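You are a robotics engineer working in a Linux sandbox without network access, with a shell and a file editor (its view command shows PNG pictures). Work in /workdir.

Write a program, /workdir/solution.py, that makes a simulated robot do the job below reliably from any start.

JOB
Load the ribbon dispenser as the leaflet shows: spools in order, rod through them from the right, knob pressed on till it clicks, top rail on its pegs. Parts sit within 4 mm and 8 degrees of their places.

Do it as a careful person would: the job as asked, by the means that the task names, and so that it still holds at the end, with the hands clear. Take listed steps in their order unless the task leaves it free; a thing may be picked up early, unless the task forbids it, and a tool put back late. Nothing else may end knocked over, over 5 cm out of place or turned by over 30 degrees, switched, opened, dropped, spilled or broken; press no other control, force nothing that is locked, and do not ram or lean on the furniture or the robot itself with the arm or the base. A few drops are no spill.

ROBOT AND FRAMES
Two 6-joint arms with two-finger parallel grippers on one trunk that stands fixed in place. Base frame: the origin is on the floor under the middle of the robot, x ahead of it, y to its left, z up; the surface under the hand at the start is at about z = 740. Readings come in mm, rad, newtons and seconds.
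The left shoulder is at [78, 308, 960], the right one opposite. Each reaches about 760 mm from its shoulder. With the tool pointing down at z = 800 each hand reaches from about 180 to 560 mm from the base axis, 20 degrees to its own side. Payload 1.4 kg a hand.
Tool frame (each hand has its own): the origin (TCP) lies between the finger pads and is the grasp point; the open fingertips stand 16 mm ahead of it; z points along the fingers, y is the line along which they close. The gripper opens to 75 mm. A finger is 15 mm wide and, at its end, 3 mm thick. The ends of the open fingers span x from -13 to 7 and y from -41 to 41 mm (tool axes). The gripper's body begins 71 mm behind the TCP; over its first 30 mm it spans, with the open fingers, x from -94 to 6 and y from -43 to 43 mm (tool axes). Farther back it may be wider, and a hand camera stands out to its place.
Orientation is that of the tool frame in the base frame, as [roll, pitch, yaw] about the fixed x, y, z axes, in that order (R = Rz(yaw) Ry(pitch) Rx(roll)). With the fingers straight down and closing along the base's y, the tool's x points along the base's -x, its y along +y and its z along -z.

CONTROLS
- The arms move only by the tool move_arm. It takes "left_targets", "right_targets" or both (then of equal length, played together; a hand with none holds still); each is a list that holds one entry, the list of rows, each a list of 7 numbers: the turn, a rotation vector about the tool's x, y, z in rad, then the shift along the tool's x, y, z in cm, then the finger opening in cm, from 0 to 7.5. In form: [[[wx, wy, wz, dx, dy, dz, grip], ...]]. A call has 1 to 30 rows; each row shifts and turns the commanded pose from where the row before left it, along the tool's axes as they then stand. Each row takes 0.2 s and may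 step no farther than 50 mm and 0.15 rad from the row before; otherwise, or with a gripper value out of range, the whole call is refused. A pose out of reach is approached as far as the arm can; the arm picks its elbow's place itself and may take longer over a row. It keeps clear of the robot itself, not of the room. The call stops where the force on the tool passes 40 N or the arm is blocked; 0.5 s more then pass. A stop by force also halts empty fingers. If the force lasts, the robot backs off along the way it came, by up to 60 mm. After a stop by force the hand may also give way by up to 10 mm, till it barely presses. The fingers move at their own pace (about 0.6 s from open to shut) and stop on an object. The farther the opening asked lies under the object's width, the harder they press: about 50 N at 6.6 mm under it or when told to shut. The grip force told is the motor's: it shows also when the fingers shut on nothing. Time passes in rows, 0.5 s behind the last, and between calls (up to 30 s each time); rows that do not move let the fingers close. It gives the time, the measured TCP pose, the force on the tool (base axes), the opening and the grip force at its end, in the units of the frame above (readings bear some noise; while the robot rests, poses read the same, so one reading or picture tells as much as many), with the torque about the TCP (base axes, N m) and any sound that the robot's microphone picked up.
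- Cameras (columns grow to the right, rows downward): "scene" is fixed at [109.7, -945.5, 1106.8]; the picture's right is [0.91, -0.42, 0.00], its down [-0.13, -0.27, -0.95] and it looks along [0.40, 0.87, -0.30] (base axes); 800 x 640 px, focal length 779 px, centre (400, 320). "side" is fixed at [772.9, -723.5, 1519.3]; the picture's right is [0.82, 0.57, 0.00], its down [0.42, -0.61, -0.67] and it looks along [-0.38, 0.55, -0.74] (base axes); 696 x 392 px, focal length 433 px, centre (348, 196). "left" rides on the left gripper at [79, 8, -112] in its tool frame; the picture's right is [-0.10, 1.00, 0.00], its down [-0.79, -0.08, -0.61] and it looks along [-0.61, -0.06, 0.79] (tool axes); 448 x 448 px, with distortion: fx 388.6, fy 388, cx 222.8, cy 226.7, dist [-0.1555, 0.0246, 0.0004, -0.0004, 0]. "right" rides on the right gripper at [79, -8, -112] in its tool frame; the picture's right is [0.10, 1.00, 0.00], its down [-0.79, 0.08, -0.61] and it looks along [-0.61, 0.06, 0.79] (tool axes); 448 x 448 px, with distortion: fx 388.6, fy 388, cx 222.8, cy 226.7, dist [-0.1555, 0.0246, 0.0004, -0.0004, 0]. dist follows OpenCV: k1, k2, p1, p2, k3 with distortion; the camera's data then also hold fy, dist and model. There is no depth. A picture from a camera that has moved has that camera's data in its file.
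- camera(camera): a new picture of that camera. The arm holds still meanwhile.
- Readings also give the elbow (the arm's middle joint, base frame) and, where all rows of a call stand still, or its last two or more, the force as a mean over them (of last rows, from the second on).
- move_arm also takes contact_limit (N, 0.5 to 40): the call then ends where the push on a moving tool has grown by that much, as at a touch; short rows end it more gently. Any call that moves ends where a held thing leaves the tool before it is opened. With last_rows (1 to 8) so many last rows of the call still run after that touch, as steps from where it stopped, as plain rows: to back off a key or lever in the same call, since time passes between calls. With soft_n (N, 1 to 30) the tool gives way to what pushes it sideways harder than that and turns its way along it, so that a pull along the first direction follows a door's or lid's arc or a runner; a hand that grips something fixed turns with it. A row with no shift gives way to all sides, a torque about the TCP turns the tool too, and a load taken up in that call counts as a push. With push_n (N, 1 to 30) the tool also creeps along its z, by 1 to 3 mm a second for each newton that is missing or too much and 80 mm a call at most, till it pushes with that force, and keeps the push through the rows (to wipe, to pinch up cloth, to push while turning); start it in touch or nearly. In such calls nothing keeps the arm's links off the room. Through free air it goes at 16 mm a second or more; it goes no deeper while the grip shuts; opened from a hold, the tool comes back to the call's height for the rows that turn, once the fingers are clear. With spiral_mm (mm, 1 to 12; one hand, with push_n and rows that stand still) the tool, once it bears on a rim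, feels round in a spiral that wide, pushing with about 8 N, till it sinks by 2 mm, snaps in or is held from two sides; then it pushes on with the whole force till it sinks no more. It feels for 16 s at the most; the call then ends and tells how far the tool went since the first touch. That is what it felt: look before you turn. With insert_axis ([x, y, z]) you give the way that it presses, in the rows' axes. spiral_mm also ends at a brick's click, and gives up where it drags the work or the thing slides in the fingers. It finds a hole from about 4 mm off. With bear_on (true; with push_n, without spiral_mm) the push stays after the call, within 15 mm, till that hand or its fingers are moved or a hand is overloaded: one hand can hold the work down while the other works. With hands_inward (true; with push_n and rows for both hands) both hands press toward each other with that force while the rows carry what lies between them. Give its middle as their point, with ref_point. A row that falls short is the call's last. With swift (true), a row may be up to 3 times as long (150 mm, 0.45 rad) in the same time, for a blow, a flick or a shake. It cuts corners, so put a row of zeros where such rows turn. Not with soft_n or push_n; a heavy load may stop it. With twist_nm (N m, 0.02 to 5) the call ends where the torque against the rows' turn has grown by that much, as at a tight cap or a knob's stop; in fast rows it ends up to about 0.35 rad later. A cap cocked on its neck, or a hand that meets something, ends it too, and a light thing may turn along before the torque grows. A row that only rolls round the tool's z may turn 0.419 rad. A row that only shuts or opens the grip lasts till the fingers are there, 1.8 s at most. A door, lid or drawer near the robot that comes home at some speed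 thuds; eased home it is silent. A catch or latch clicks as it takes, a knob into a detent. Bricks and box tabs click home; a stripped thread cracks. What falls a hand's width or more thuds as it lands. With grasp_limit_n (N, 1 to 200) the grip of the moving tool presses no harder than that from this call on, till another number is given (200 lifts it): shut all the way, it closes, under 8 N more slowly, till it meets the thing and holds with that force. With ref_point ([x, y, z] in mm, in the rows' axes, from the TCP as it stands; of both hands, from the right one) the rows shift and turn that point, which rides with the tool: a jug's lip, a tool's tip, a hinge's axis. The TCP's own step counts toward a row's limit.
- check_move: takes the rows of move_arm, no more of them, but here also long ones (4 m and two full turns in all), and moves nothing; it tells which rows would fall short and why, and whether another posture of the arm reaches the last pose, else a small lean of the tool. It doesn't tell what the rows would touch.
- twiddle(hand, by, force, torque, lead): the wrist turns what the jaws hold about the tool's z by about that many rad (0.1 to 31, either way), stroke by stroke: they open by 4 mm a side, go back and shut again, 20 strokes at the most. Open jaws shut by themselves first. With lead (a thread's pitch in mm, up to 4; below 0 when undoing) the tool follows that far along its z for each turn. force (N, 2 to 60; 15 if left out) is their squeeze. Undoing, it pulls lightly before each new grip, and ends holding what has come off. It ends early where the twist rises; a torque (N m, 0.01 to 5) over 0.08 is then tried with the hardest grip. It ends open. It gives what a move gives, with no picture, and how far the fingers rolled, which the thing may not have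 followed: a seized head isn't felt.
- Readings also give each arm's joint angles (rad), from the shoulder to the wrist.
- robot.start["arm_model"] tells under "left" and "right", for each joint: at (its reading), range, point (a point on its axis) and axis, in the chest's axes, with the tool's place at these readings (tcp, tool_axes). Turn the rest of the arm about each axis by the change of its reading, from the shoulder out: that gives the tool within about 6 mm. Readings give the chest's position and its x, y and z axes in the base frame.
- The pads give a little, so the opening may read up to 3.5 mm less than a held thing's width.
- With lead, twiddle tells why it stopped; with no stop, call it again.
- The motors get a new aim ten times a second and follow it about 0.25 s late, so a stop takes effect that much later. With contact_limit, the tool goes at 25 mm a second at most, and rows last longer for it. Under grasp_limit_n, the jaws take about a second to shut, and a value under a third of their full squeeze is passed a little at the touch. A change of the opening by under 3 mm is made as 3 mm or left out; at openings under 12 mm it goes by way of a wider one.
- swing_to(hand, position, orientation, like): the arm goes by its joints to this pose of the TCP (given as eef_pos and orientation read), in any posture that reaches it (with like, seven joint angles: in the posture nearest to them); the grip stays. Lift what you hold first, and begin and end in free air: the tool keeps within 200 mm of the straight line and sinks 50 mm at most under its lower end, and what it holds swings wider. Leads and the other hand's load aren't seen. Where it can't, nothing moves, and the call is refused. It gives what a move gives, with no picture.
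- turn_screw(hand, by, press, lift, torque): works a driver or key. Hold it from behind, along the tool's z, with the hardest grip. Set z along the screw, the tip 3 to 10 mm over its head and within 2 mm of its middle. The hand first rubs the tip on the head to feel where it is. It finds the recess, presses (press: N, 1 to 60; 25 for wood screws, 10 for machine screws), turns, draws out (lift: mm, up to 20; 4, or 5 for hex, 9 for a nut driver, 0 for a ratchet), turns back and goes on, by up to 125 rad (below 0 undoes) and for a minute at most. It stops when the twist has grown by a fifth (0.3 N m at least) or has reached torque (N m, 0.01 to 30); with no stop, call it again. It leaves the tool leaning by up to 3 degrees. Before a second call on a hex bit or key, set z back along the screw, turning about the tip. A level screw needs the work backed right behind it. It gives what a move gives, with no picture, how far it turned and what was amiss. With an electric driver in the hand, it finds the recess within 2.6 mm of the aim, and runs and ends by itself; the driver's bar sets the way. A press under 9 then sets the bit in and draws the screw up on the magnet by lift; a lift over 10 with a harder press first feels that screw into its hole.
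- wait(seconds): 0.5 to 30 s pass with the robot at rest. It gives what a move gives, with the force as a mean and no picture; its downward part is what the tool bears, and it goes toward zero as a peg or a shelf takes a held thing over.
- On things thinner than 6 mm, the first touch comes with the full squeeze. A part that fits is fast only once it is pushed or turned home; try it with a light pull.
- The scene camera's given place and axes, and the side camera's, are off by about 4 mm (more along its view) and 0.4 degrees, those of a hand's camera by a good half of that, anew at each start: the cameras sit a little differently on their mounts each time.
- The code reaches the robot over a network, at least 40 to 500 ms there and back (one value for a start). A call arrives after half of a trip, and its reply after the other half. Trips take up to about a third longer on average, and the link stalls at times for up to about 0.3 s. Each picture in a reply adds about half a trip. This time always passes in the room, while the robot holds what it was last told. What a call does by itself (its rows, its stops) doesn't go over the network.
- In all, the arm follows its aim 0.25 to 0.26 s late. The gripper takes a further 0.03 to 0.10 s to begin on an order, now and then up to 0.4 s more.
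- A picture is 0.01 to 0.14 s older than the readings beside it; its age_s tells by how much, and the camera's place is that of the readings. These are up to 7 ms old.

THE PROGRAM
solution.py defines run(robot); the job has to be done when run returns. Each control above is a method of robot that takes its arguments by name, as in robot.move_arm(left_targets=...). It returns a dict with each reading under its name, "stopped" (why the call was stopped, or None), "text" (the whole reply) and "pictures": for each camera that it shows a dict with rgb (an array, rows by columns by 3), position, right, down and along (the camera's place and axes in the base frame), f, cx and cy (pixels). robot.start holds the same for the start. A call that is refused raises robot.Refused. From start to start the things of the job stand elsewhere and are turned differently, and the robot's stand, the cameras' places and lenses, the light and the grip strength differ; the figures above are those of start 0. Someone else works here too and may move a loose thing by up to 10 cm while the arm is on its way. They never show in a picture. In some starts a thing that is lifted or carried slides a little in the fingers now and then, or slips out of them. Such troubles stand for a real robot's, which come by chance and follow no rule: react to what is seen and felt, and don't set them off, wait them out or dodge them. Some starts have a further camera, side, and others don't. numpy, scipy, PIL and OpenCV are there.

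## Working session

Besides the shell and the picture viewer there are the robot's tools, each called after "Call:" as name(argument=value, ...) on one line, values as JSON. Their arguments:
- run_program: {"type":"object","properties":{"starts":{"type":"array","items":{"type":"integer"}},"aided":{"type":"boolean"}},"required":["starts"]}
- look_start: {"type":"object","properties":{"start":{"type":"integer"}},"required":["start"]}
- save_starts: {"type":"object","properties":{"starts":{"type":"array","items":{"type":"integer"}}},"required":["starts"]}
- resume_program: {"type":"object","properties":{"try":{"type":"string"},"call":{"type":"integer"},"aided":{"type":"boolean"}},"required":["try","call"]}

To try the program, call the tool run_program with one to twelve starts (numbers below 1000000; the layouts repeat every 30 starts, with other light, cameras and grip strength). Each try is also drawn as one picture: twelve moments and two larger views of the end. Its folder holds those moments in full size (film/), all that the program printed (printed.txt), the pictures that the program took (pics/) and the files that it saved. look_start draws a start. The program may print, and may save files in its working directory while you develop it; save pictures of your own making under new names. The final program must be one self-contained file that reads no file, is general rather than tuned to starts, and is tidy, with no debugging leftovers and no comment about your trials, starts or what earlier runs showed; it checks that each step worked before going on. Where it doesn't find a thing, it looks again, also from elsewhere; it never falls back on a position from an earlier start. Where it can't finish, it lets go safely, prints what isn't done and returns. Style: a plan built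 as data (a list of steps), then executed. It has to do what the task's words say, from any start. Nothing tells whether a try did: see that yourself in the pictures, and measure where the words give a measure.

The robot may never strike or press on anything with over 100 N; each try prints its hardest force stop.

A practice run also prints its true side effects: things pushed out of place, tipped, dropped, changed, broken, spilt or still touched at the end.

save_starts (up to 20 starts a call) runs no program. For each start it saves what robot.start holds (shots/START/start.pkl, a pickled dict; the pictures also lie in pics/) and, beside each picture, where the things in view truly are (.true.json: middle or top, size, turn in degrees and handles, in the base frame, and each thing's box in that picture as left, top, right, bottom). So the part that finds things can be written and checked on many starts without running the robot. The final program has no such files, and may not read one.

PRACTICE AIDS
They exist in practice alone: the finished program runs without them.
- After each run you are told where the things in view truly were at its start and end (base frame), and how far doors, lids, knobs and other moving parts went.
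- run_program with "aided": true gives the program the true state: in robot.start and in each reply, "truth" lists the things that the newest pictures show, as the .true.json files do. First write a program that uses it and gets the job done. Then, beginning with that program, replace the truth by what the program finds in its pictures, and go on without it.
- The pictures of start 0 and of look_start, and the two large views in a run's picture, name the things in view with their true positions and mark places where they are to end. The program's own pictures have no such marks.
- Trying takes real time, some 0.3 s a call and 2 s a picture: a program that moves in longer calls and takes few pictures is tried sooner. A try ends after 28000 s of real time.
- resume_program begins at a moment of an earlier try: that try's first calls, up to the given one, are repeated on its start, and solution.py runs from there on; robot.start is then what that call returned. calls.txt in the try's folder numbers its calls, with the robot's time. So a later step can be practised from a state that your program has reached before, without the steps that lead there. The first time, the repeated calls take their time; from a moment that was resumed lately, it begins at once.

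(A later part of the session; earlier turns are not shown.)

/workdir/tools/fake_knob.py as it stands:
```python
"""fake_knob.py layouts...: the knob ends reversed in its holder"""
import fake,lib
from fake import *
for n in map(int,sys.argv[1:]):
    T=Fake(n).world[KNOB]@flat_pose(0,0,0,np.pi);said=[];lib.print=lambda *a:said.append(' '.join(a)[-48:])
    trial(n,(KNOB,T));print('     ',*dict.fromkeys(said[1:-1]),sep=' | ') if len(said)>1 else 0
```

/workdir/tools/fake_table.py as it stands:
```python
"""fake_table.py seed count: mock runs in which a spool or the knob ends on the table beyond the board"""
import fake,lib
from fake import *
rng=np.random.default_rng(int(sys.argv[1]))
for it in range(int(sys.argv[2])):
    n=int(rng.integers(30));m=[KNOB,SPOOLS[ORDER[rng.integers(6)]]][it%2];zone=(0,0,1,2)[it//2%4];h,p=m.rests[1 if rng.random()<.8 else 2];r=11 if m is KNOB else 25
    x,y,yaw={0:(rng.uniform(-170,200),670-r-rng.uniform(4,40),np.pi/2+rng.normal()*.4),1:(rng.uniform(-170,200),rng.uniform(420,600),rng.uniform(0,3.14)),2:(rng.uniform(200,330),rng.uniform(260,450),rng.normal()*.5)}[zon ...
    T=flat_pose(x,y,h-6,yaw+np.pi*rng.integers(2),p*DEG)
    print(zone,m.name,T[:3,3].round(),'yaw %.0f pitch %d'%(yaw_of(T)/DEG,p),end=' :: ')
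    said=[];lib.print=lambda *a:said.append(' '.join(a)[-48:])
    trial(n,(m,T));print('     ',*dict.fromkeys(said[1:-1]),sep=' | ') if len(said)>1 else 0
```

```bash
cd /workdir && cat src/a_geometry.py src/c_arm.py
```

```text
"""Loads the ribbon dispenser: six spools, the rod, the knob and the top rail.

All planning is done in the frame of the project board (origin in the middle of its top, x away from the
robot, y to the left, z up; mm and rad).  The grid printed on the board tells the true pose of a hand in
every picture, and the parts are measured by fitting models of them to the same pictures.
"""
from contextlib import suppress
from dataclasses import dataclass, field, replace
from functools import cached_property, partial

import cv2
import numpy as np
from scipy.spatial import cKDTree
from scipy.spatial.transform import Rotation

X, Y, Z = np.eye(3)
DEG = np.pi / 180


class Trouble(Exception):
    """A step did not work out; the text tells what was seen or felt."""


class FellShort(Trouble):
    """A hand came only near its aim, which is beyond its reach or too close to the robot itself."""


# ---------------------------------------------------------------------------------------------- poses

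def turn(rotvec):
    return cv2.Rodrigues(np.asarray(rotvec, float))[0]


def rotvec(R):
    return Rotation.from_matrix(R).as_rotvec()


def pose(p=(0, 0, 0), R=None):
    T = np.eye(4)
    T[:3, 3] = p
    if R is not None:
        T[:3, :3] = R
    return T


def flat_pose(x, y, z, yaw=0.0, pitch=0.0):
    """A pose whose x axis is level; pitch raises its y axis."""
    return pose((x, y, z), turn(Z * yaw) @ turn(X * pitch))


def inverse(T):
    return pose(-T[:3, :3].T @ T[:3, 3], T[:3, :3].T)


def apply(T, points):
    return np.asarray(points, float) @ T[:3, :3].T + T[:3, 3]


def nudged(T, step):
    """T shifted by step[:3] and turned about its own origin by step[3:], both in the outer axes."""
    return pose(T[:3, 3] + step[:3], turn(step[3:]) @ T[:3, :3])


def shifted(T, shift):
    return pose(T[:3, 3] + shift, T[:3, :3])


def carried(lever):
    """The matrix that turns a small step of a body into that of its point at the end of the lever."""
    return np.block([[np.eye(3), np.cross(lever, np.eye(3))], [np.zeros((3, 3)), np.eye(3)]])


def gap(A, B):
    """The step that nudges A into B."""
    return np.r_[B[:3, 3] - A[:3, 3], rotvec(B[:3, :3] @ A[:3, :3].T)]


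def distance(A, B, lever=0.0):
    """How far B is from A; a turn counts as the way that it moves the end of the lever."""
    return norm(gap(A, B) * (1, 1, 1, lever, lever, lever))


def yaw_of(T):
    return np.arctan2(-T[0, 1], T[1, 1])


def pitch_of(axis):
    return np.arcsin(np.clip(axis[2], -1, 1))


def wrapped(angle, period=2 * np.pi):
    return (angle + period / 2) % period - period / 2


def norm(v):
    return float(np.linalg.norm(v))


def unit(v):
    return v / np.maximum(np.linalg.norm(v, axis=-1, keepdims=True), 1e-12)


# --------------------------------------------------------------------------------------------- shapes

@dataclass
class Box:
    low: tuple
    high: tuple
    colour: str = None
    drawn: bool = True

    def edges(self, eye, spacing):
        low, high = np.array(self.low, float), np.array(self.high, float)
        for k in range(3):
            i, j = (k + 1) % 3, (k + 2) % 3
            along = spread(low[k] + 1.5, high[k] - 1.5, spacing)
            for a in (low[i], high[i]):
                for b in (low[j], high[j]):
                    points = np.zeros((len(along), 3))
                    points[:, k], points[:, i], points[:, j] = along, a, b
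                    yield points, np.tile(np.eye(3)[k], (len(along), 1))

    def blocks(self, points, eye):
        way = eye - points
        way = np.where(np.abs(way) < 1e-9, 1e-9, way)
        a, b = (np.array(self.low) + 0.15 - points) / way, (np.array(self.high) - 0.15 - points) / way
        return np.minimum(np.maximum(a, b).min(1), 1) > np.maximum(np.minimum(a, b).max(1), 0)

    def surface(self, spacing):
        for k in range(3):
            i, j = (k + 1) % 3, (k + 2) % 3
            a, b = np.meshgrid(*(spread(self.low[m], self.high[m], spacing) for m in (i, j)))
            for level, side in ((self.low[k], -1), (self.high[k], 1)):
                points = np.zeros((a.size, 3))
                points[:, i], points[:, j], points[:, k] = a.ravel(), b.ravel(), level
                yield points, np.tile(side * np.eye(3)[k], (a.size, 1))


@dataclass
class Round:
    """A cylinder, or with end_radius a cone, along one of the axes; without length, a circle on a face."""
    centre: tuple
    axis: int
    length: float
    radius: float
    colour: str = None
    end_radius: float = None
    rims: tuple = (-1, 1)
    drawn: bool = True

    def ring(self, angles):
        out = np.zeros((len(angles), 3))
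        out[:, (self.axis + 1) % 3], out[:, (self.axis + 2) % 3] = np.cos(angles), np.sin(angles)
        return out

    def radius_at(self, along):
        if self.end_radius is None:
            return self.radius + 0 * along
        return self.radius + (self.end_radius - self.radius) * (along / self.length + 0.5)

    def edges(self, eye, spacing):
        axis, centre = np.eye(3)[self.axis], np.array(self.centre, float)
        for side in self.rims if self.length else (0,):
            along = side * self.length / 2
            radius = self.radius_at(along)
            out = self.ring(spread(0, 2 * np.pi, min(spacing / radius, 0.4)))
            yield centre + along * axis + radius * out, np.cross(axis, out)
        a, b = np.roll(eye - centre, -self.axis)[1:]
        if self.length > 4 and np.hypot(a, b) > self.radius + 1:
            along = spread(1 - self.length / 2, self.length / 2 - 1, spacing)[:, None]
            half = np.arccos(self.radius / np.hypot(a, b))
            for out in self.ring(np.arctan2(b, a) + np.array([half, -half])):
                yield centre + along * axis + self.radius_at(along) * out, np.tile(axis, (len(along), 1))

    def blocks(self, points, eye):
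        if not self.length:
            return np.zeros(len(points), bool)
        start, way = (np.roll(v, -self.axis, 1) for v in (points - self.centre, eye - points))
        half = self.length / 2 - 0.15
        ends = (np.array([-half, half]) - start[:, :1]) / np.where(np.abs(way[:, :1]) < 1e-9, 1e-9, way[:, :1])
        first, last = np.maximum(ends.min(1), 0), np.minimum(ends.max(1), 1)
        nearest = -(start[:, 1:] * way[:, 1:]).sum(1) / np.maximum((way[:, 1:] ** 2).sum(1), 1e-9)
        at = start + np.clip(nearest, first, last)[:, None] * way
        return (first < last) & (np.hypot(at[:, 1], at[:, 2]) < self.radius_at(at[:, 0]) - 0.15)

    def surface(self, spacing):
        axis, out = np.eye(3)[self.axis], self.ring(spread(0, 2 * np.pi, min(spacing / self.radius, 0.9)))
        for along in spread(-self.length / 2, self.length / 2, spacing):
            normals = out if self.length else np.tile(axis * np.sign(self.centre[self.axis]), (len(out), 1))
            yield self.centre + along * axis + self.radius_at(along) * out, normals


def spread(low, high, spacing):
    """The middles of equal stretches, about spacing long, between low and high."""
    count = max(1, round((high - low) / spacing))
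    return low + (np.arange(count) + 0.5) * (high - low) / count


def points_on(things):
    """Points on the things, given as (shapes, pose) pairs."""
    return np.vstack([apply(T, points) for shapes, T in things for shape in shapes for points, _ in shape.surface(8)])


def hidden(points, eye, things):
    """Which points the things, as (shapes, pose) pairs, hide from the eye."""
    out = np.zeros(len(points), bool)
    for shapes, T in things:
        local, local_eye = apply(inverse(T), points), apply(inverse(T), eye)
        for shape in shapes:
            out |= shape.blocks(local, local_eye)
    return out


# --------------------------------------------------------------------------------------------- the arms

OPEN = 75.0
SAFE_HEIGHT = 130.0
EASY_BEND = 0.65
STAND_FRONT, STAND_TOP = 173, 868
HAND_HULL = [(x, side * y, z) for side in (-1, 1) for x, y, z in (
    (7, 42, 16), (7, 52, -35), (7, 59, -55), (7, 66, -75), (-94, 62, -71), (96, 30, -99), (110, 30, -117))]
FRICTION = np.array([0.3, 0.8, 0.6, 0.46, 0.48, 0.45]) * DEG
STIFFNESS = np.array([80, 80, 80, 10.5, 10.5, 10.5]) * 1000.0
AS_MM = np.array([1, 1, 1, 200, 200, 200])


class Chain:
    """An arm's joints as the robot describes them, in the base frame."""

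    def __init__(self, model, chest):
        self.used = np.linalg.norm(model["axis"], axis=1) > 0.5
        self.rest, self.range, points, axes = (np.array(model[key], float)[self.used]
                                               for key in ("at", "range", "point", "axis"))
        self.points, self.axes = points + chest, unit(axes)
        self.tool = pose(np.add(model["tcp"], chest), turn(rotvec(np.transpose(model["tool_axes"]))))

    def forward(self, q):
        """The tool's pose, and how it moves with each joint."""
        T, points, axes = np.eye(4), [], []
        for point, axis, angle in zip(self.points, self.axes, q - self.rest):
            points.append(apply(T, point))
            axes.append(T[:3, :3] @ axis)
            R = turn(axis * angle)
            T = T @ pose(point - R @ point, R)
        T = T @ self.tool
        return T, np.c_[np.cross(axes, T[:3, 3] - points), axes].T


def solve_joints(forward, target, q, limits):
    """The joint angles near q at which forward gives the target, or None."""
    for _ in range(40):
        T, J = forward(q)
        error, J = gap(T, target) * AS_MM, J * AS_MM[:, None]
        if norm(error) < 0.02:
            return q
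        step = np.linalg.solve(J.T @ J + 25 * np.eye(6), J.T @ error)
        q = np.clip(q + step * min(1, 0.5 / np.abs(step).max()), *limits.T)
    return None


class Calibration:
    """Where a hand truly is for given joint angles: a Kalman filter that learns from the hand's pictures.

    Its state has six rows: the stand's offset, the joints' zeros, their sag, their slack, the tool's
    offset, and what is left over, which fades as the hand moves on.
    """
    LEFT_OVER = np.array([0.5, 0.5, 0.5, 0.002, 0.002, 0.002])

    def __init__(self, chain, board):
        self.chain, self.board = chain, board
        self.state = np.array([(0, 0, 4, 0, -DEG, 0), np.zeros(6), np.array([0, 0.6, -0.3, 1.1, 0.9, 0.1]) * DEG,
                               np.array([-0.1, 0, 0, 0, -0.1, -0.1]) * DEG, np.zeros(6), np.zeros(6)])
        doubt = np.r_[10, 10, 4, 0.007, 0.007, 0.02, [0.012] * 3, [0.04] * 3, [0.007] * 6, [0.0012] * 6,
                      1.5, 1.5, 1.5, 0.008, 0.008, 0.008, self.LEFT_OVER]
        self.covariance = np.diag(doubt ** 2)

    @property
    def slack(self):
        return self.state[3]

    def load(self, q):
        return -self.chain.forward(q)[1][2] / 400

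    def forward(self, q):
        stand, zero, sag, _, tool, left_over = self.state
        T, J = self.chain.forward(q + zero + sag * self.load(q))
        frame = nudged(np.eye(4), stand) @ inverse(self.board)
        return nudged(frame @ T @ nudged(np.eye(4), tool), left_over), np.kron(np.eye(2), frame[:3, :3]) @ J

    def sensitivity(self, q, way, eye):
        """How the pose of the hand's camera depends on the state."""
        T, J = self.forward(q)
        return carried(eye - T[:3, 3]) @ np.c_[carried(T[:3, 3]), J, J * self.load(q), J * way,
                                               np.kron(np.eye(2), T[:3, :3]), np.eye(6)]

    def fade(self, travel):
        kept = np.exp(-travel / 60)
        scale = np.r_[np.ones(30), [kept] * 6]
        self.state[5] *= kept
        self.covariance *= np.outer(scale, scale)
        self.covariance[30:, 30:] += np.diag(self.LEFT_OVER ** 2 * (1 - kept ** 2))

    def learn(self, view, q, way):
        """Corrects the view's pose and the state by the grid in the picture, if enough of it shows."""
        H, expected = self.sensitivity(q, way, view.eye), view.T
        before = H @ self.covariance @ H.T + np.diag(np.square(0.3 * self.LEFT_OVER))
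        after = pose_from_grid(view, before)
        if after is not None:
            gain = self.covariance @ H.T @ np.linalg.inv(before)
            self.state += (gain @ gap(expected, view.T)).reshape(6, 6)
            self.covariance -= gain @ (before - after) @ gain.T


class Arm:
    """One arm, steered by where its hand truly is."""

    def __init__(self, robot, name, board):
        self.robot, self.name, self.side = robot, name, 1 if name == "left" else -1
        self.chain = Chain(robot.start["arm_model"][name], robot.start["chest position"])
        self.calibration = Calibration(self.chain, board)
        self.motors, self.way, self.bias = self.chain.rest, np.zeros(6), np.zeros(6)
        self.sounds, self.shyness = [], 0.0
        self.read(robot.start)
        self.aim, self.goal, self.grip = self.told, self.joints, OPEN
        view = View(robot.start["pictures"][name])
        self.mount, self.mount_known, self.grey = inverse(self.told) @ view.T, False, view.grey
        self.check_mount(view)
        self.held, self.grasp, self.in_hand, self.way_out = None, None, np.eye(4), None

    def check_mount(self, view):
        if not self.mount_known and (mount := camera_mount(view, self.mount, self.opening)) is not None:
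            self.mount, self.mount_known = mount, True

    def read(self, reply):
        """Takes in a reply; the motors' angles are refined by the told pose, which is read more finely."""
        value = {key.removeprefix(self.name + "_"): item for key, item in reply.items()}
        self.opening, self.elbow = value["grip_width"], value["elbow"]
        self.sounds += [line for line in reply["text"].splitlines() if line.startswith("heard")]
        self.told = pose(value["eef_pos"], Rotation.from_euler("xyz", value["orientation"]).as_matrix())
        rough = np.array(value["joint angles"])[self.chain.used]
        T, J = self.chain.forward(rough)
        J = J * AS_MM[:, None]
        motors = rough + np.linalg.solve(J.T @ J + 100 * np.eye(6), J.T @ (gap(T, self.told) * AS_MM))
        self.calibration.fade(norm(J @ (motors - self.motors)) + 0.5)
        self.way = np.clip(self.way + (motors - self.motors) / (0.1 * DEG), -1, 1)
        self.motors = motors

    @property
    def joints(self):
        return self.motors + self.calibration.slack * self.way

    @property
    def T(self):
        return self.calibration.forward(self.joints)[0]

    def links(self):
        """Points along the arm from its foot to the gripper's body, in the board's frame."""
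        joints = [*apply(inverse(self.calibration.board), [*self.chain.points[:2], self.elbow]),
                  *apply(self.T, [(-45, 0, -290), (-110, 0, -250), (-45, 0, -220), (-45, 0, -90)])]
        return np.vstack([np.linspace(a, b, 8) for a, b in zip(joints, joints[1:])])

    def look(self):
        """A new picture from the hand's camera, placed in the board's frame."""
        self.read(self.robot.wait(seconds=0.5))
        view = View(self.robot.camera(camera=self.name)["pictures"][self.name])
        self.check_mount(view)
        view.T, view.grey = self.T @ self.mount, self.grey
        view.mask_hand(self.mount, self.opening)
        self.calibration.learn(view, self.joints, self.way)
        view.balance()
        self.grey = view.grey
        return view

    def count_cells(self, views):
        """Puts the hand and its views right where the board's outline shows them to be whole grid cells off."""
        votes = sum(outline_votes(view, -CELLS).sum(1) for view in views) - 10 * CELLS.any(1)
        self.calibration.state[0, :3] += CELLS[votes.argmax()]
        for view in views:
            view.T = shifted(view.T, CELLS[votes.argmax()])

    def solve(self, target, near=None, margin=0.08):
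        return solve_joints(self.calibration.forward, target, self.chain.rest if near is None else near,
                            self.chain.range + (margin, -margin))

    def reaches(self, *targets, bend=0.0):
        """Whether the hand gets to all the targets, its elbow bent that far, clear of the stand and the shoulders."""
        for T in targets:
            if (q := self.solve(T)) is None or q[2] < bend:
                return False
            x, y, z = apply(self.chain.forward(q)[0], HAND_HULL).T
            front = np.select([z < STAND_TOP, np.abs(np.abs(y) - 300) < 75], [STAND_FRONT, 120], 60)
            if (x < front + self.shyness).any():
                return False
        return True

    def sees_its_tips(self):
        """Whether the line from the hand's camera to its fingertips passes clear of the robot's stand."""
        x, _, z = np.linspace(*apply(self.calibration.board @ self.T, [self.mount[:3, 3], 16 * Z]), 30).T
        return not ((x < STAND_FRONT) & (z < STAND_TOP)).any()

    def above(self, T, height):
        """T raised to the height, and drawn toward the shoulder as far as the reach asks."""
        T = shifted(T, max(height - T[2, 3], 0) * Z)
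        inward = unit((apply(inverse(self.calibration.board), self.chain.points[0]) - T[:3, 3]) * (1, 1, 0))
        choices = (shifted(T, drawn * inward) for drawn in (0, 15, 30, -20, 50, -40, 80))
        return next((choice for choice in choices if self.solve(choice, margin=0.04) is not None), T)

    def line(self, target, step, q=None):
        """Joint angles along the straight way to the target, at most step mm apart; from q or the last goal."""
        q = self.goal if q is None else q
        start, path = self.calibration.forward(q)[0], []
        whole = gap(start, target)
        for share in eased(max(norm(whole[:3]), norm(whole[3:]) * 300), step):
            q = self.solve(nudged(start, share * whole), q, margin=0.02)
            if q is None:
                raise Trouble(f"the {self.name} hand can't reach far enough")
            path.append(q)
        return path

    def lines(self, targets, step):
        path = [self.goal]
        for target in targets:
            path += self.line(target, step, path[-1])
        return path[1:]

    def swing(self, target, q):
        """Joint angles along the joints' own way from q to the target."""
        last = self.solve(target, margin=0.02)
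        if last is None:
            raise Trouble(f"the {self.name} hand can't reach far enough")
        return [q + share * (last - q) for share in eased(400 * norm(last - q), 45)]

    def led(self, path):
        """Aims for the motors that lead each joint along the path by its friction, and then relax."""
        aims, lead = [], np.zeros(6)
        for q in path + path[-1:]:
            lead = np.clip(lead + (q - self.goal) / (0.05 * DEG), -1, 1)
            aims.append(q + self.bias + (FRICTION - self.calibration.slack) * lead)
            self.goal = q
        return aims + [self.goal + self.bias]

    def shaken(self, path, strength):
        """Aims along the path with a tremor that keeps the joints from sticking and then dies away."""
        swings = np.r_[[strength] * (len(path) - 1), np.geomspace(strength, 1, 16), 0]
        swings *= (-1) ** np.arange(len(swings))[::-1]
        self.goal = path[-1]
        return [q + self.bias + swing * FRICTION * (1, 1, -1, 1, 1, 1)
                for q, swing in zip(path + path[-1:] * 16, swings)]

    def strained(self, point, last_force, force, rock=0.0):
        """Aims that lie so far beyond the joints that the hand, staying where it is, pushes at the point.

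        At the full force the hand rocks round the point by the angle rock, so that nothing stays jammed.
        """
        T, J = self.calibration.forward(self.goal)
        J = carried(point - T[:3, 3]) @ J
        round_trip = [np.r_[0, 0, 0, np.cos(angle), 0, np.sin(angle)] * rock for angle in spread(0, 2 * np.pi, 0.6)]
        steps = [(push, np.zeros(6)) for push in np.linspace(last_force, force, 10)]
        steps += [(force, step) for step in (*round_trip * bool(rock), *np.zeros((4, 6)))]
        return [self.goal + self.bias + J[:3].T @ push / STIFFNESS + np.linalg.solve(J, step)
                + (-1) ** k * FRICTION * (k < len(steps) - 2) for k, (push, step) in enumerate(steps)]

    def rows(self, aims):
        """Rows for move_arm, rounded as the robot rounds them so that its aim stays known."""
        rows = []
        for q in aims:
            start = self.aim
            whole = gap(start, self.chain.forward(q)[0])
            count = int(max(norm(whole[:3]) / 48, norm(whole[3:]) / 0.145)) + 1
            for k in range(count):
                step = inverse(self.aim) @ nudged(start, whole * (k + 1) / count)
                spin, shift = (rotvec(step[:3, :3]) / DEG).round(2) * DEG, step[:3, 3].round(1)
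                self.aim = self.aim @ pose(shift, turn(spin))
                rows.append([*spin.tolist(), *(shift / 10).tolist(), self.grip / 10])
        return rows

    def route(self, target, height=SAFE_HEIGHT):
        """Aims that take the hand to the target, over the top of all that stands on the board."""
        path = self.line(self.above(self.calibration.forward(self.goal)[0], height), 30)
        over = self.above(target, height)
        try:
            path += self.line(over, 45, path[-1])
        except Trouble:
            path += self.swing(over, path[-1])
        return self.led(path + self.line(target, 30, path[-1]))

    def go(self, target, height=SAFE_HEIGHT):
        play({self: self.route(target, height)})
        self.check_arrival()

    def move(self, *targets, step=25.0):
        """Goes straight from one target to the next."""
        play({self: self.led(self.lines(targets, step))})

    def check_arrival(self):
        miss = distance(self.T, self.calibration.forward(self.goal)[0])
        if miss > 15:
            raise Trouble(f"the {self.name} hand stopped {miss:.0f} mm short of its aim")

    def ease(self, *targets, step=1.5, strength=2.3):
        """Goes slowly from one target to the next, trembling, so that what it holds can find its way."""
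        play({self: self.shaken(self.lines(targets, step), strength)})
        self.way = np.zeros(6)

    def settle(self, target, within=1.5):
        """Comes to rest at a near target in free air, as close as the joints allow."""
        for _ in range(5):
            self.ease(target, step=6.0, strength=2.8)
            short = np.clip(self.goal - self.joints, -0.4 * DEG, 0.4 * DEG)
            self.bias = np.clip(self.bias + 0.3 * short, -0.6 * DEG, 0.6 * DEG)
            if norm(gap(self.T, target) * (1, 1, 0.6, 80, 80, 80)) < within:
                break

    def aim_anew(self):
        """After a move that fell short, makes the place where the hand is the one that it is aimed at."""
        angles = Rotation.from_matrix(self.told[:3, :3]).as_euler("xyz")
        self.aim, self.goal = self.told, self.joints
        with suppress(self.robot.Refused):
            self.read(self.robot.swing_to(hand=self.name, position=self.aim[:3, 3].tolist(),
                                          orientation=angles.tolist()))

    def set_grip(self, opening, **options):
        self.grip = opening
        call({self: [[0] * 6 + [opening / 10]] * 2}, **options)


def eased(length, step):
    """Shares of a way, at most step mm apart, that start and end gently."""
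    count = int(np.ceil(1.5 * length / step + 0.01))
    times = np.arange(1, count + 1) / count
    return times * times * (3 - 2 * times)


def call(rows, **options):
    """One call of move_arm with the rows of one arm or of both."""
    robot = next(iter(rows)).robot
    try:
        reply = robot.move_arm(**{f"{arm.name}_targets": [part] for arm, part in rows.items()}, **options)
    except robot.Refused as refusal:
        faults = [Trouble(f"the move was refused: {refusal}")]
    else:
        for arm in rows:
            arm.read(reply)
        lines = reply["text"].splitlines()
        faults = [FellShort(line) for line in lines if "out of reach" in line]
        for arm in rows:
            arm.shyness += 5 * any(line.startswith(arm.name) and "robot's body" in line for line in lines)
        faults += [Trouble(line) for line in lines if "leant on" in line]
        faults += [Trouble(reply["stopped"])] if reply["stopped"] else []
    if faults:
        for arm in rows:
            arm.aim_anew()
        raise faults[-1]


def play(aims):
    """Sends one arm or both together through their motors' aims."""
    rows = {arm: arm.rows(part) for arm, part in aims.items()}
    count = max(map(len, rows.values()), default=0)
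    rows = {arm: part + [[0] * 6 + [arm.grip / 10]] * (count - len(part)) for arm, part in rows.items()}
    for first in range(0, count, 30):
        call({arm: part[first:first + 30] for arm, part in rows.items()})


def hand_pose(place, yaw, tilt=0.0, lean=0.0):
    """Fingers down, with the camera looking along yaw; tilt swings them that way, lean to the left of it."""
    return pose(place, turn(Z * yaw) @ turn(X * lean) @ turn(Y * (np.pi - tilt)))


def tip_pose(place, yaw, tilt=0.0):
    """The hand's pose that has the middle of its fingertips at the place."""
    return hand_pose(place, yaw, tilt) @ pose((-0.4, 0, -16))


def view_pose(spot, reach, yaw, tilt=0.0, lean=0.0):
    """The hand's pose from which its camera sees the spot that far away, clear of the fingers."""
    return hand_pose(spot, yaw, tilt, lean) @ pose((0.39 * reach - 79, 0, 112 - 0.92 * reach))


def sight(arm, spot, reach, yaws):
    """A pose that the arm gets to from which its camera sees the spot, looking along one of the yaws (degrees)."""
    for aside in (0, 30, -30, 60, -60):
        for tilt, lean in ((10, 0), (20, 0), (0, 0), (15, 15), (15, -15), (-10, 0), (30, 0), (30, 30), (30, -30)):
            for yaw in yaws:
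                T = view_pose(spot, reach, (yaw + aside) * DEG, tilt * DEG, lean * DEG)
                if T[1, 3] < WALL - 170 and arm.reaches(T):
                    return T
    raise Trouble(f"the {arm.name} hand can't get its camera where it should look")


def go_near(targets):
    """Takes one hand or both to poses in free air, where it is no matter if they fall a little short."""
    with suppress(FellShort):
        play({arm: arm.route(T) for arm, T in targets.items()})
```

```bash
cd /workdir/tools && export PYTHONPATH=.:$PYTHONPATH && (timeout 560 python3 fake.py $(seq 0 14) > ../tmp/m1.txt 2>&1 & timeout 560 python3 fake.py $(seq 15 29) > ../tmp/m2.txt 2>&1; wait); cut -c1-200 ../tmp/m1.txt ../tmp/m2.txt
```

```text
0 t 553 cpu 11 fitted 9 D [-25.  75.] 0 near 38 push the rod 
1 t 553 cpu 11 fitted 9 D [-10.  60.] 0 near 38 push the rod 
2 t 519 cpu 9 fitted 9 D [ 5. 15.] 0 near 38 push the rod {('find the parts', 'right', 'BODY'): -9}
3 t 531 cpu 10 fitted 9 D [-100.  -15.] 0 near 38 push the rod 
4 t 558 cpu 11 fitted 9 D [-10. -45.] 0 near 38 push the rod 
5 t 531 cpu 9 fitted 9 D [-10.  60.] 0 near 38 push the rod 
6 t 556 cpu 11 fitted 9 D [-25. -30.] 0 near 38 push the rod 
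7 t 561 cpu 11 fitted 9 D [-70.  45.] 0 near 38 push the rod 
8 t 577 cpu 13 fitted 9 D [-100.  -15.] 0 near 38 push the rod 
9 t 556 cpu 12 fitted 9 D [-100.   60.] 0 near 38 push the rod {('find the parts', 'left', 'WALL'): 13}
10 t 530 cpu 9 fitted 9 D [-25. -30.] 0 near 38 push the rod 
11 t 526 cpu 9 fitted 9 D [-25. -30.] 0 near 38 push the rod 
12 t 525 cpu 10 fitted 9 D [-100.  -15.] 0 near 38 push the rod 
13 t 548 cpu 12 fitted 9 D [-85.  60.] 0 near 38 push the rod {('find the parts', 'left', 'WALL'): 1}
14 t 523 cpu 9 fitted 9 D [-10. -30.] 0 near 38 push the rod 
15 t 555 cpu 10 fitted 9 D [-10. -45.] 0 near 38 push the rod 
16 t 552 cpu 11 fitted 9 D [-25.  75.] 0 near 38 push the rod 
17 t 539 cpu 9 fitted 9 D [-10. -45.] 0 near 38 push the rod 
18 t 554 cpu 11 fitted 9 D [-10.  30.] 0 near 38 push the rod 
19 t 519 cpu 9 fitted 9 D [-10.  15.] 0 near 38 push the rod 
20 t 524 cpu 9 fitted 9 D [-10.  60.] 0 near 38 push the rod 
21 t 535 cpu 9 fitted 9 D [-55. -15.] 0 near 38 push the rod 
22 t 547 cpu 11 fitted 9 D [-25.  45.] 0 near 38 push the rod 
23 t 573 cpu 13 fitted 9 D [ 35. -45.] 0 near 38 push the rod 
24 t 553 cpu 11 fitted 9 D [-70. -15.] 0 near 38 push the rod 
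25 t 557 cpu 11 fitted 9 D [-10.  30.] 0 near 38 push the rod 
26 t 556 cpu 11 fitted 9 D [ 5. -0.] 0 near 38 push the rod 
27 t 520 cpu 9 fitted 9 D [-10.  45.] 0 near 38 push the rod 
28 t 555 cpu 11 fitted 9 D [-10. -30.] 0 near 38 push the rod 
29 t 551 cpu 11 fitted 9 D [-55. -15.] 0 near 38 push the rod 
```

```bash
cd /workdir/tools && export PYTHONPATH=.:$PYTHONPATH && (timeout 560 python3 fake_table.py 11 12 > ../tmp/m1.txt 2>&1 & timeout 560 python3 fake_knob.py 0 3 9 13 23 26 > ../tmp/m2.txt 2>&1; wait); cut -c1-260 ../tmp/m1.txt ../tmp/m2.txt
```

```text
0 knob [ 53. 654.   5.] yaw 83 pitch 0 :: 4 t 674 cpu 14 fitted 9 D [-10. -45.] 0 near 38 push the rod {('press the knob on', 'left', 'WALL'): 1}
0 pink spool [-119.  613.   19.] yaw -71 pitch 0 :: 15 t 649 cpu 13 fitted 9 D [-10. -45.] 0 near 38 push the rod 
0 knob [ 49. 647.   5.] yaw 63 pitch 0 :: 24 t 575 cpu 14 fitted 7 D [-70. -15.] 0 near 38 push the rod 
      | : no hand can get hold of the knob where it lies
0 black spool [-95. 609.  19.] yaw 71 pitch 0 :: 12 t 619 cpu 12 fitted 9 D [-100.  -15.] 0 near 38 push the rod 
1 knob [ 86. 430.   5.] yaw -174 pitch 0 :: 22 t 666 cpu 15 fitted 9 D [-25.  45.] 0 near 38 press the kn 
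1 black spool [-123.  553.   19.] yaw 35 pitch 0 :: 9 t 646 cpu 18 fitted 9 D [-100.   60.] 0 near 38 push the rod {('find the parts', 'left', 'WALL'): 13}
2 knob [311. 301.   4.] yaw 13 pitch 90 :: 22 t 667 cpu 15 fitted 9 D [-25.  45.] 0 near 38 press the kn 
2 pink spool [253. 307.   5.] yaw -122 pitch 90 :: 7 t 662 cpu 16 fitted 9 D [-70.  45.] 0 near 38 push the rod 
0 knob [ 75. 630.   5.] yaw -80 pitch 0 :: 9 t 674 cpu 16 fitted 9 D [-100.   60.] 0 near 38 press the kn {('find the parts', 'left', 'WALL'): 13}
0 black spool [-37. 635.  19.] yaw -62 pitch 0 :: 26 t 282 cpu 9 fitted 1 D [ 5. -0.] 0 near 57 find the par 
      | nd can get hold of the black spool where it lies
0 knob [-141.  633.    5.] yaw 71 pitch 0 :: 6 t 574 cpu 13 fitted 7 D [-25. -30.] 0 near 38 push the rod 
      | : no hand can get hold of the knob where it lies
0 red spool [-24. 608.  19.] yaw 41 pitch 0 :: 10 t 619 cpu 12 fitted 9 D [-25. -30.] 0 near 38 push the rod 
0 t 719 cpu 31 fitted 9 D [-25.  75.] 0 near 38 push the rod 
     
3 t 691 cpu 14 fitted 9 D [-100.  -15.] 0 near 38 press the kn 
     
9 t 714 cpu 23 fitted 9 D [-100.   60.] 0 near 38 push the rod {('find the parts', 'left', 'WALL'): 13}
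     
13 t 705 cpu 26 fitted 9 D [-85.  60.] 0 near 38 push the rod {('find the parts', 'left', 'WALL'): 1}
     
23 t 651 cpu 22 fitted 9 D [ 35. -45.] 0 near 38 push the rod 
26 t 717 cpu 18 fitted 9 D [ 5. -0.] 0 near 38 push the rod 
     
```

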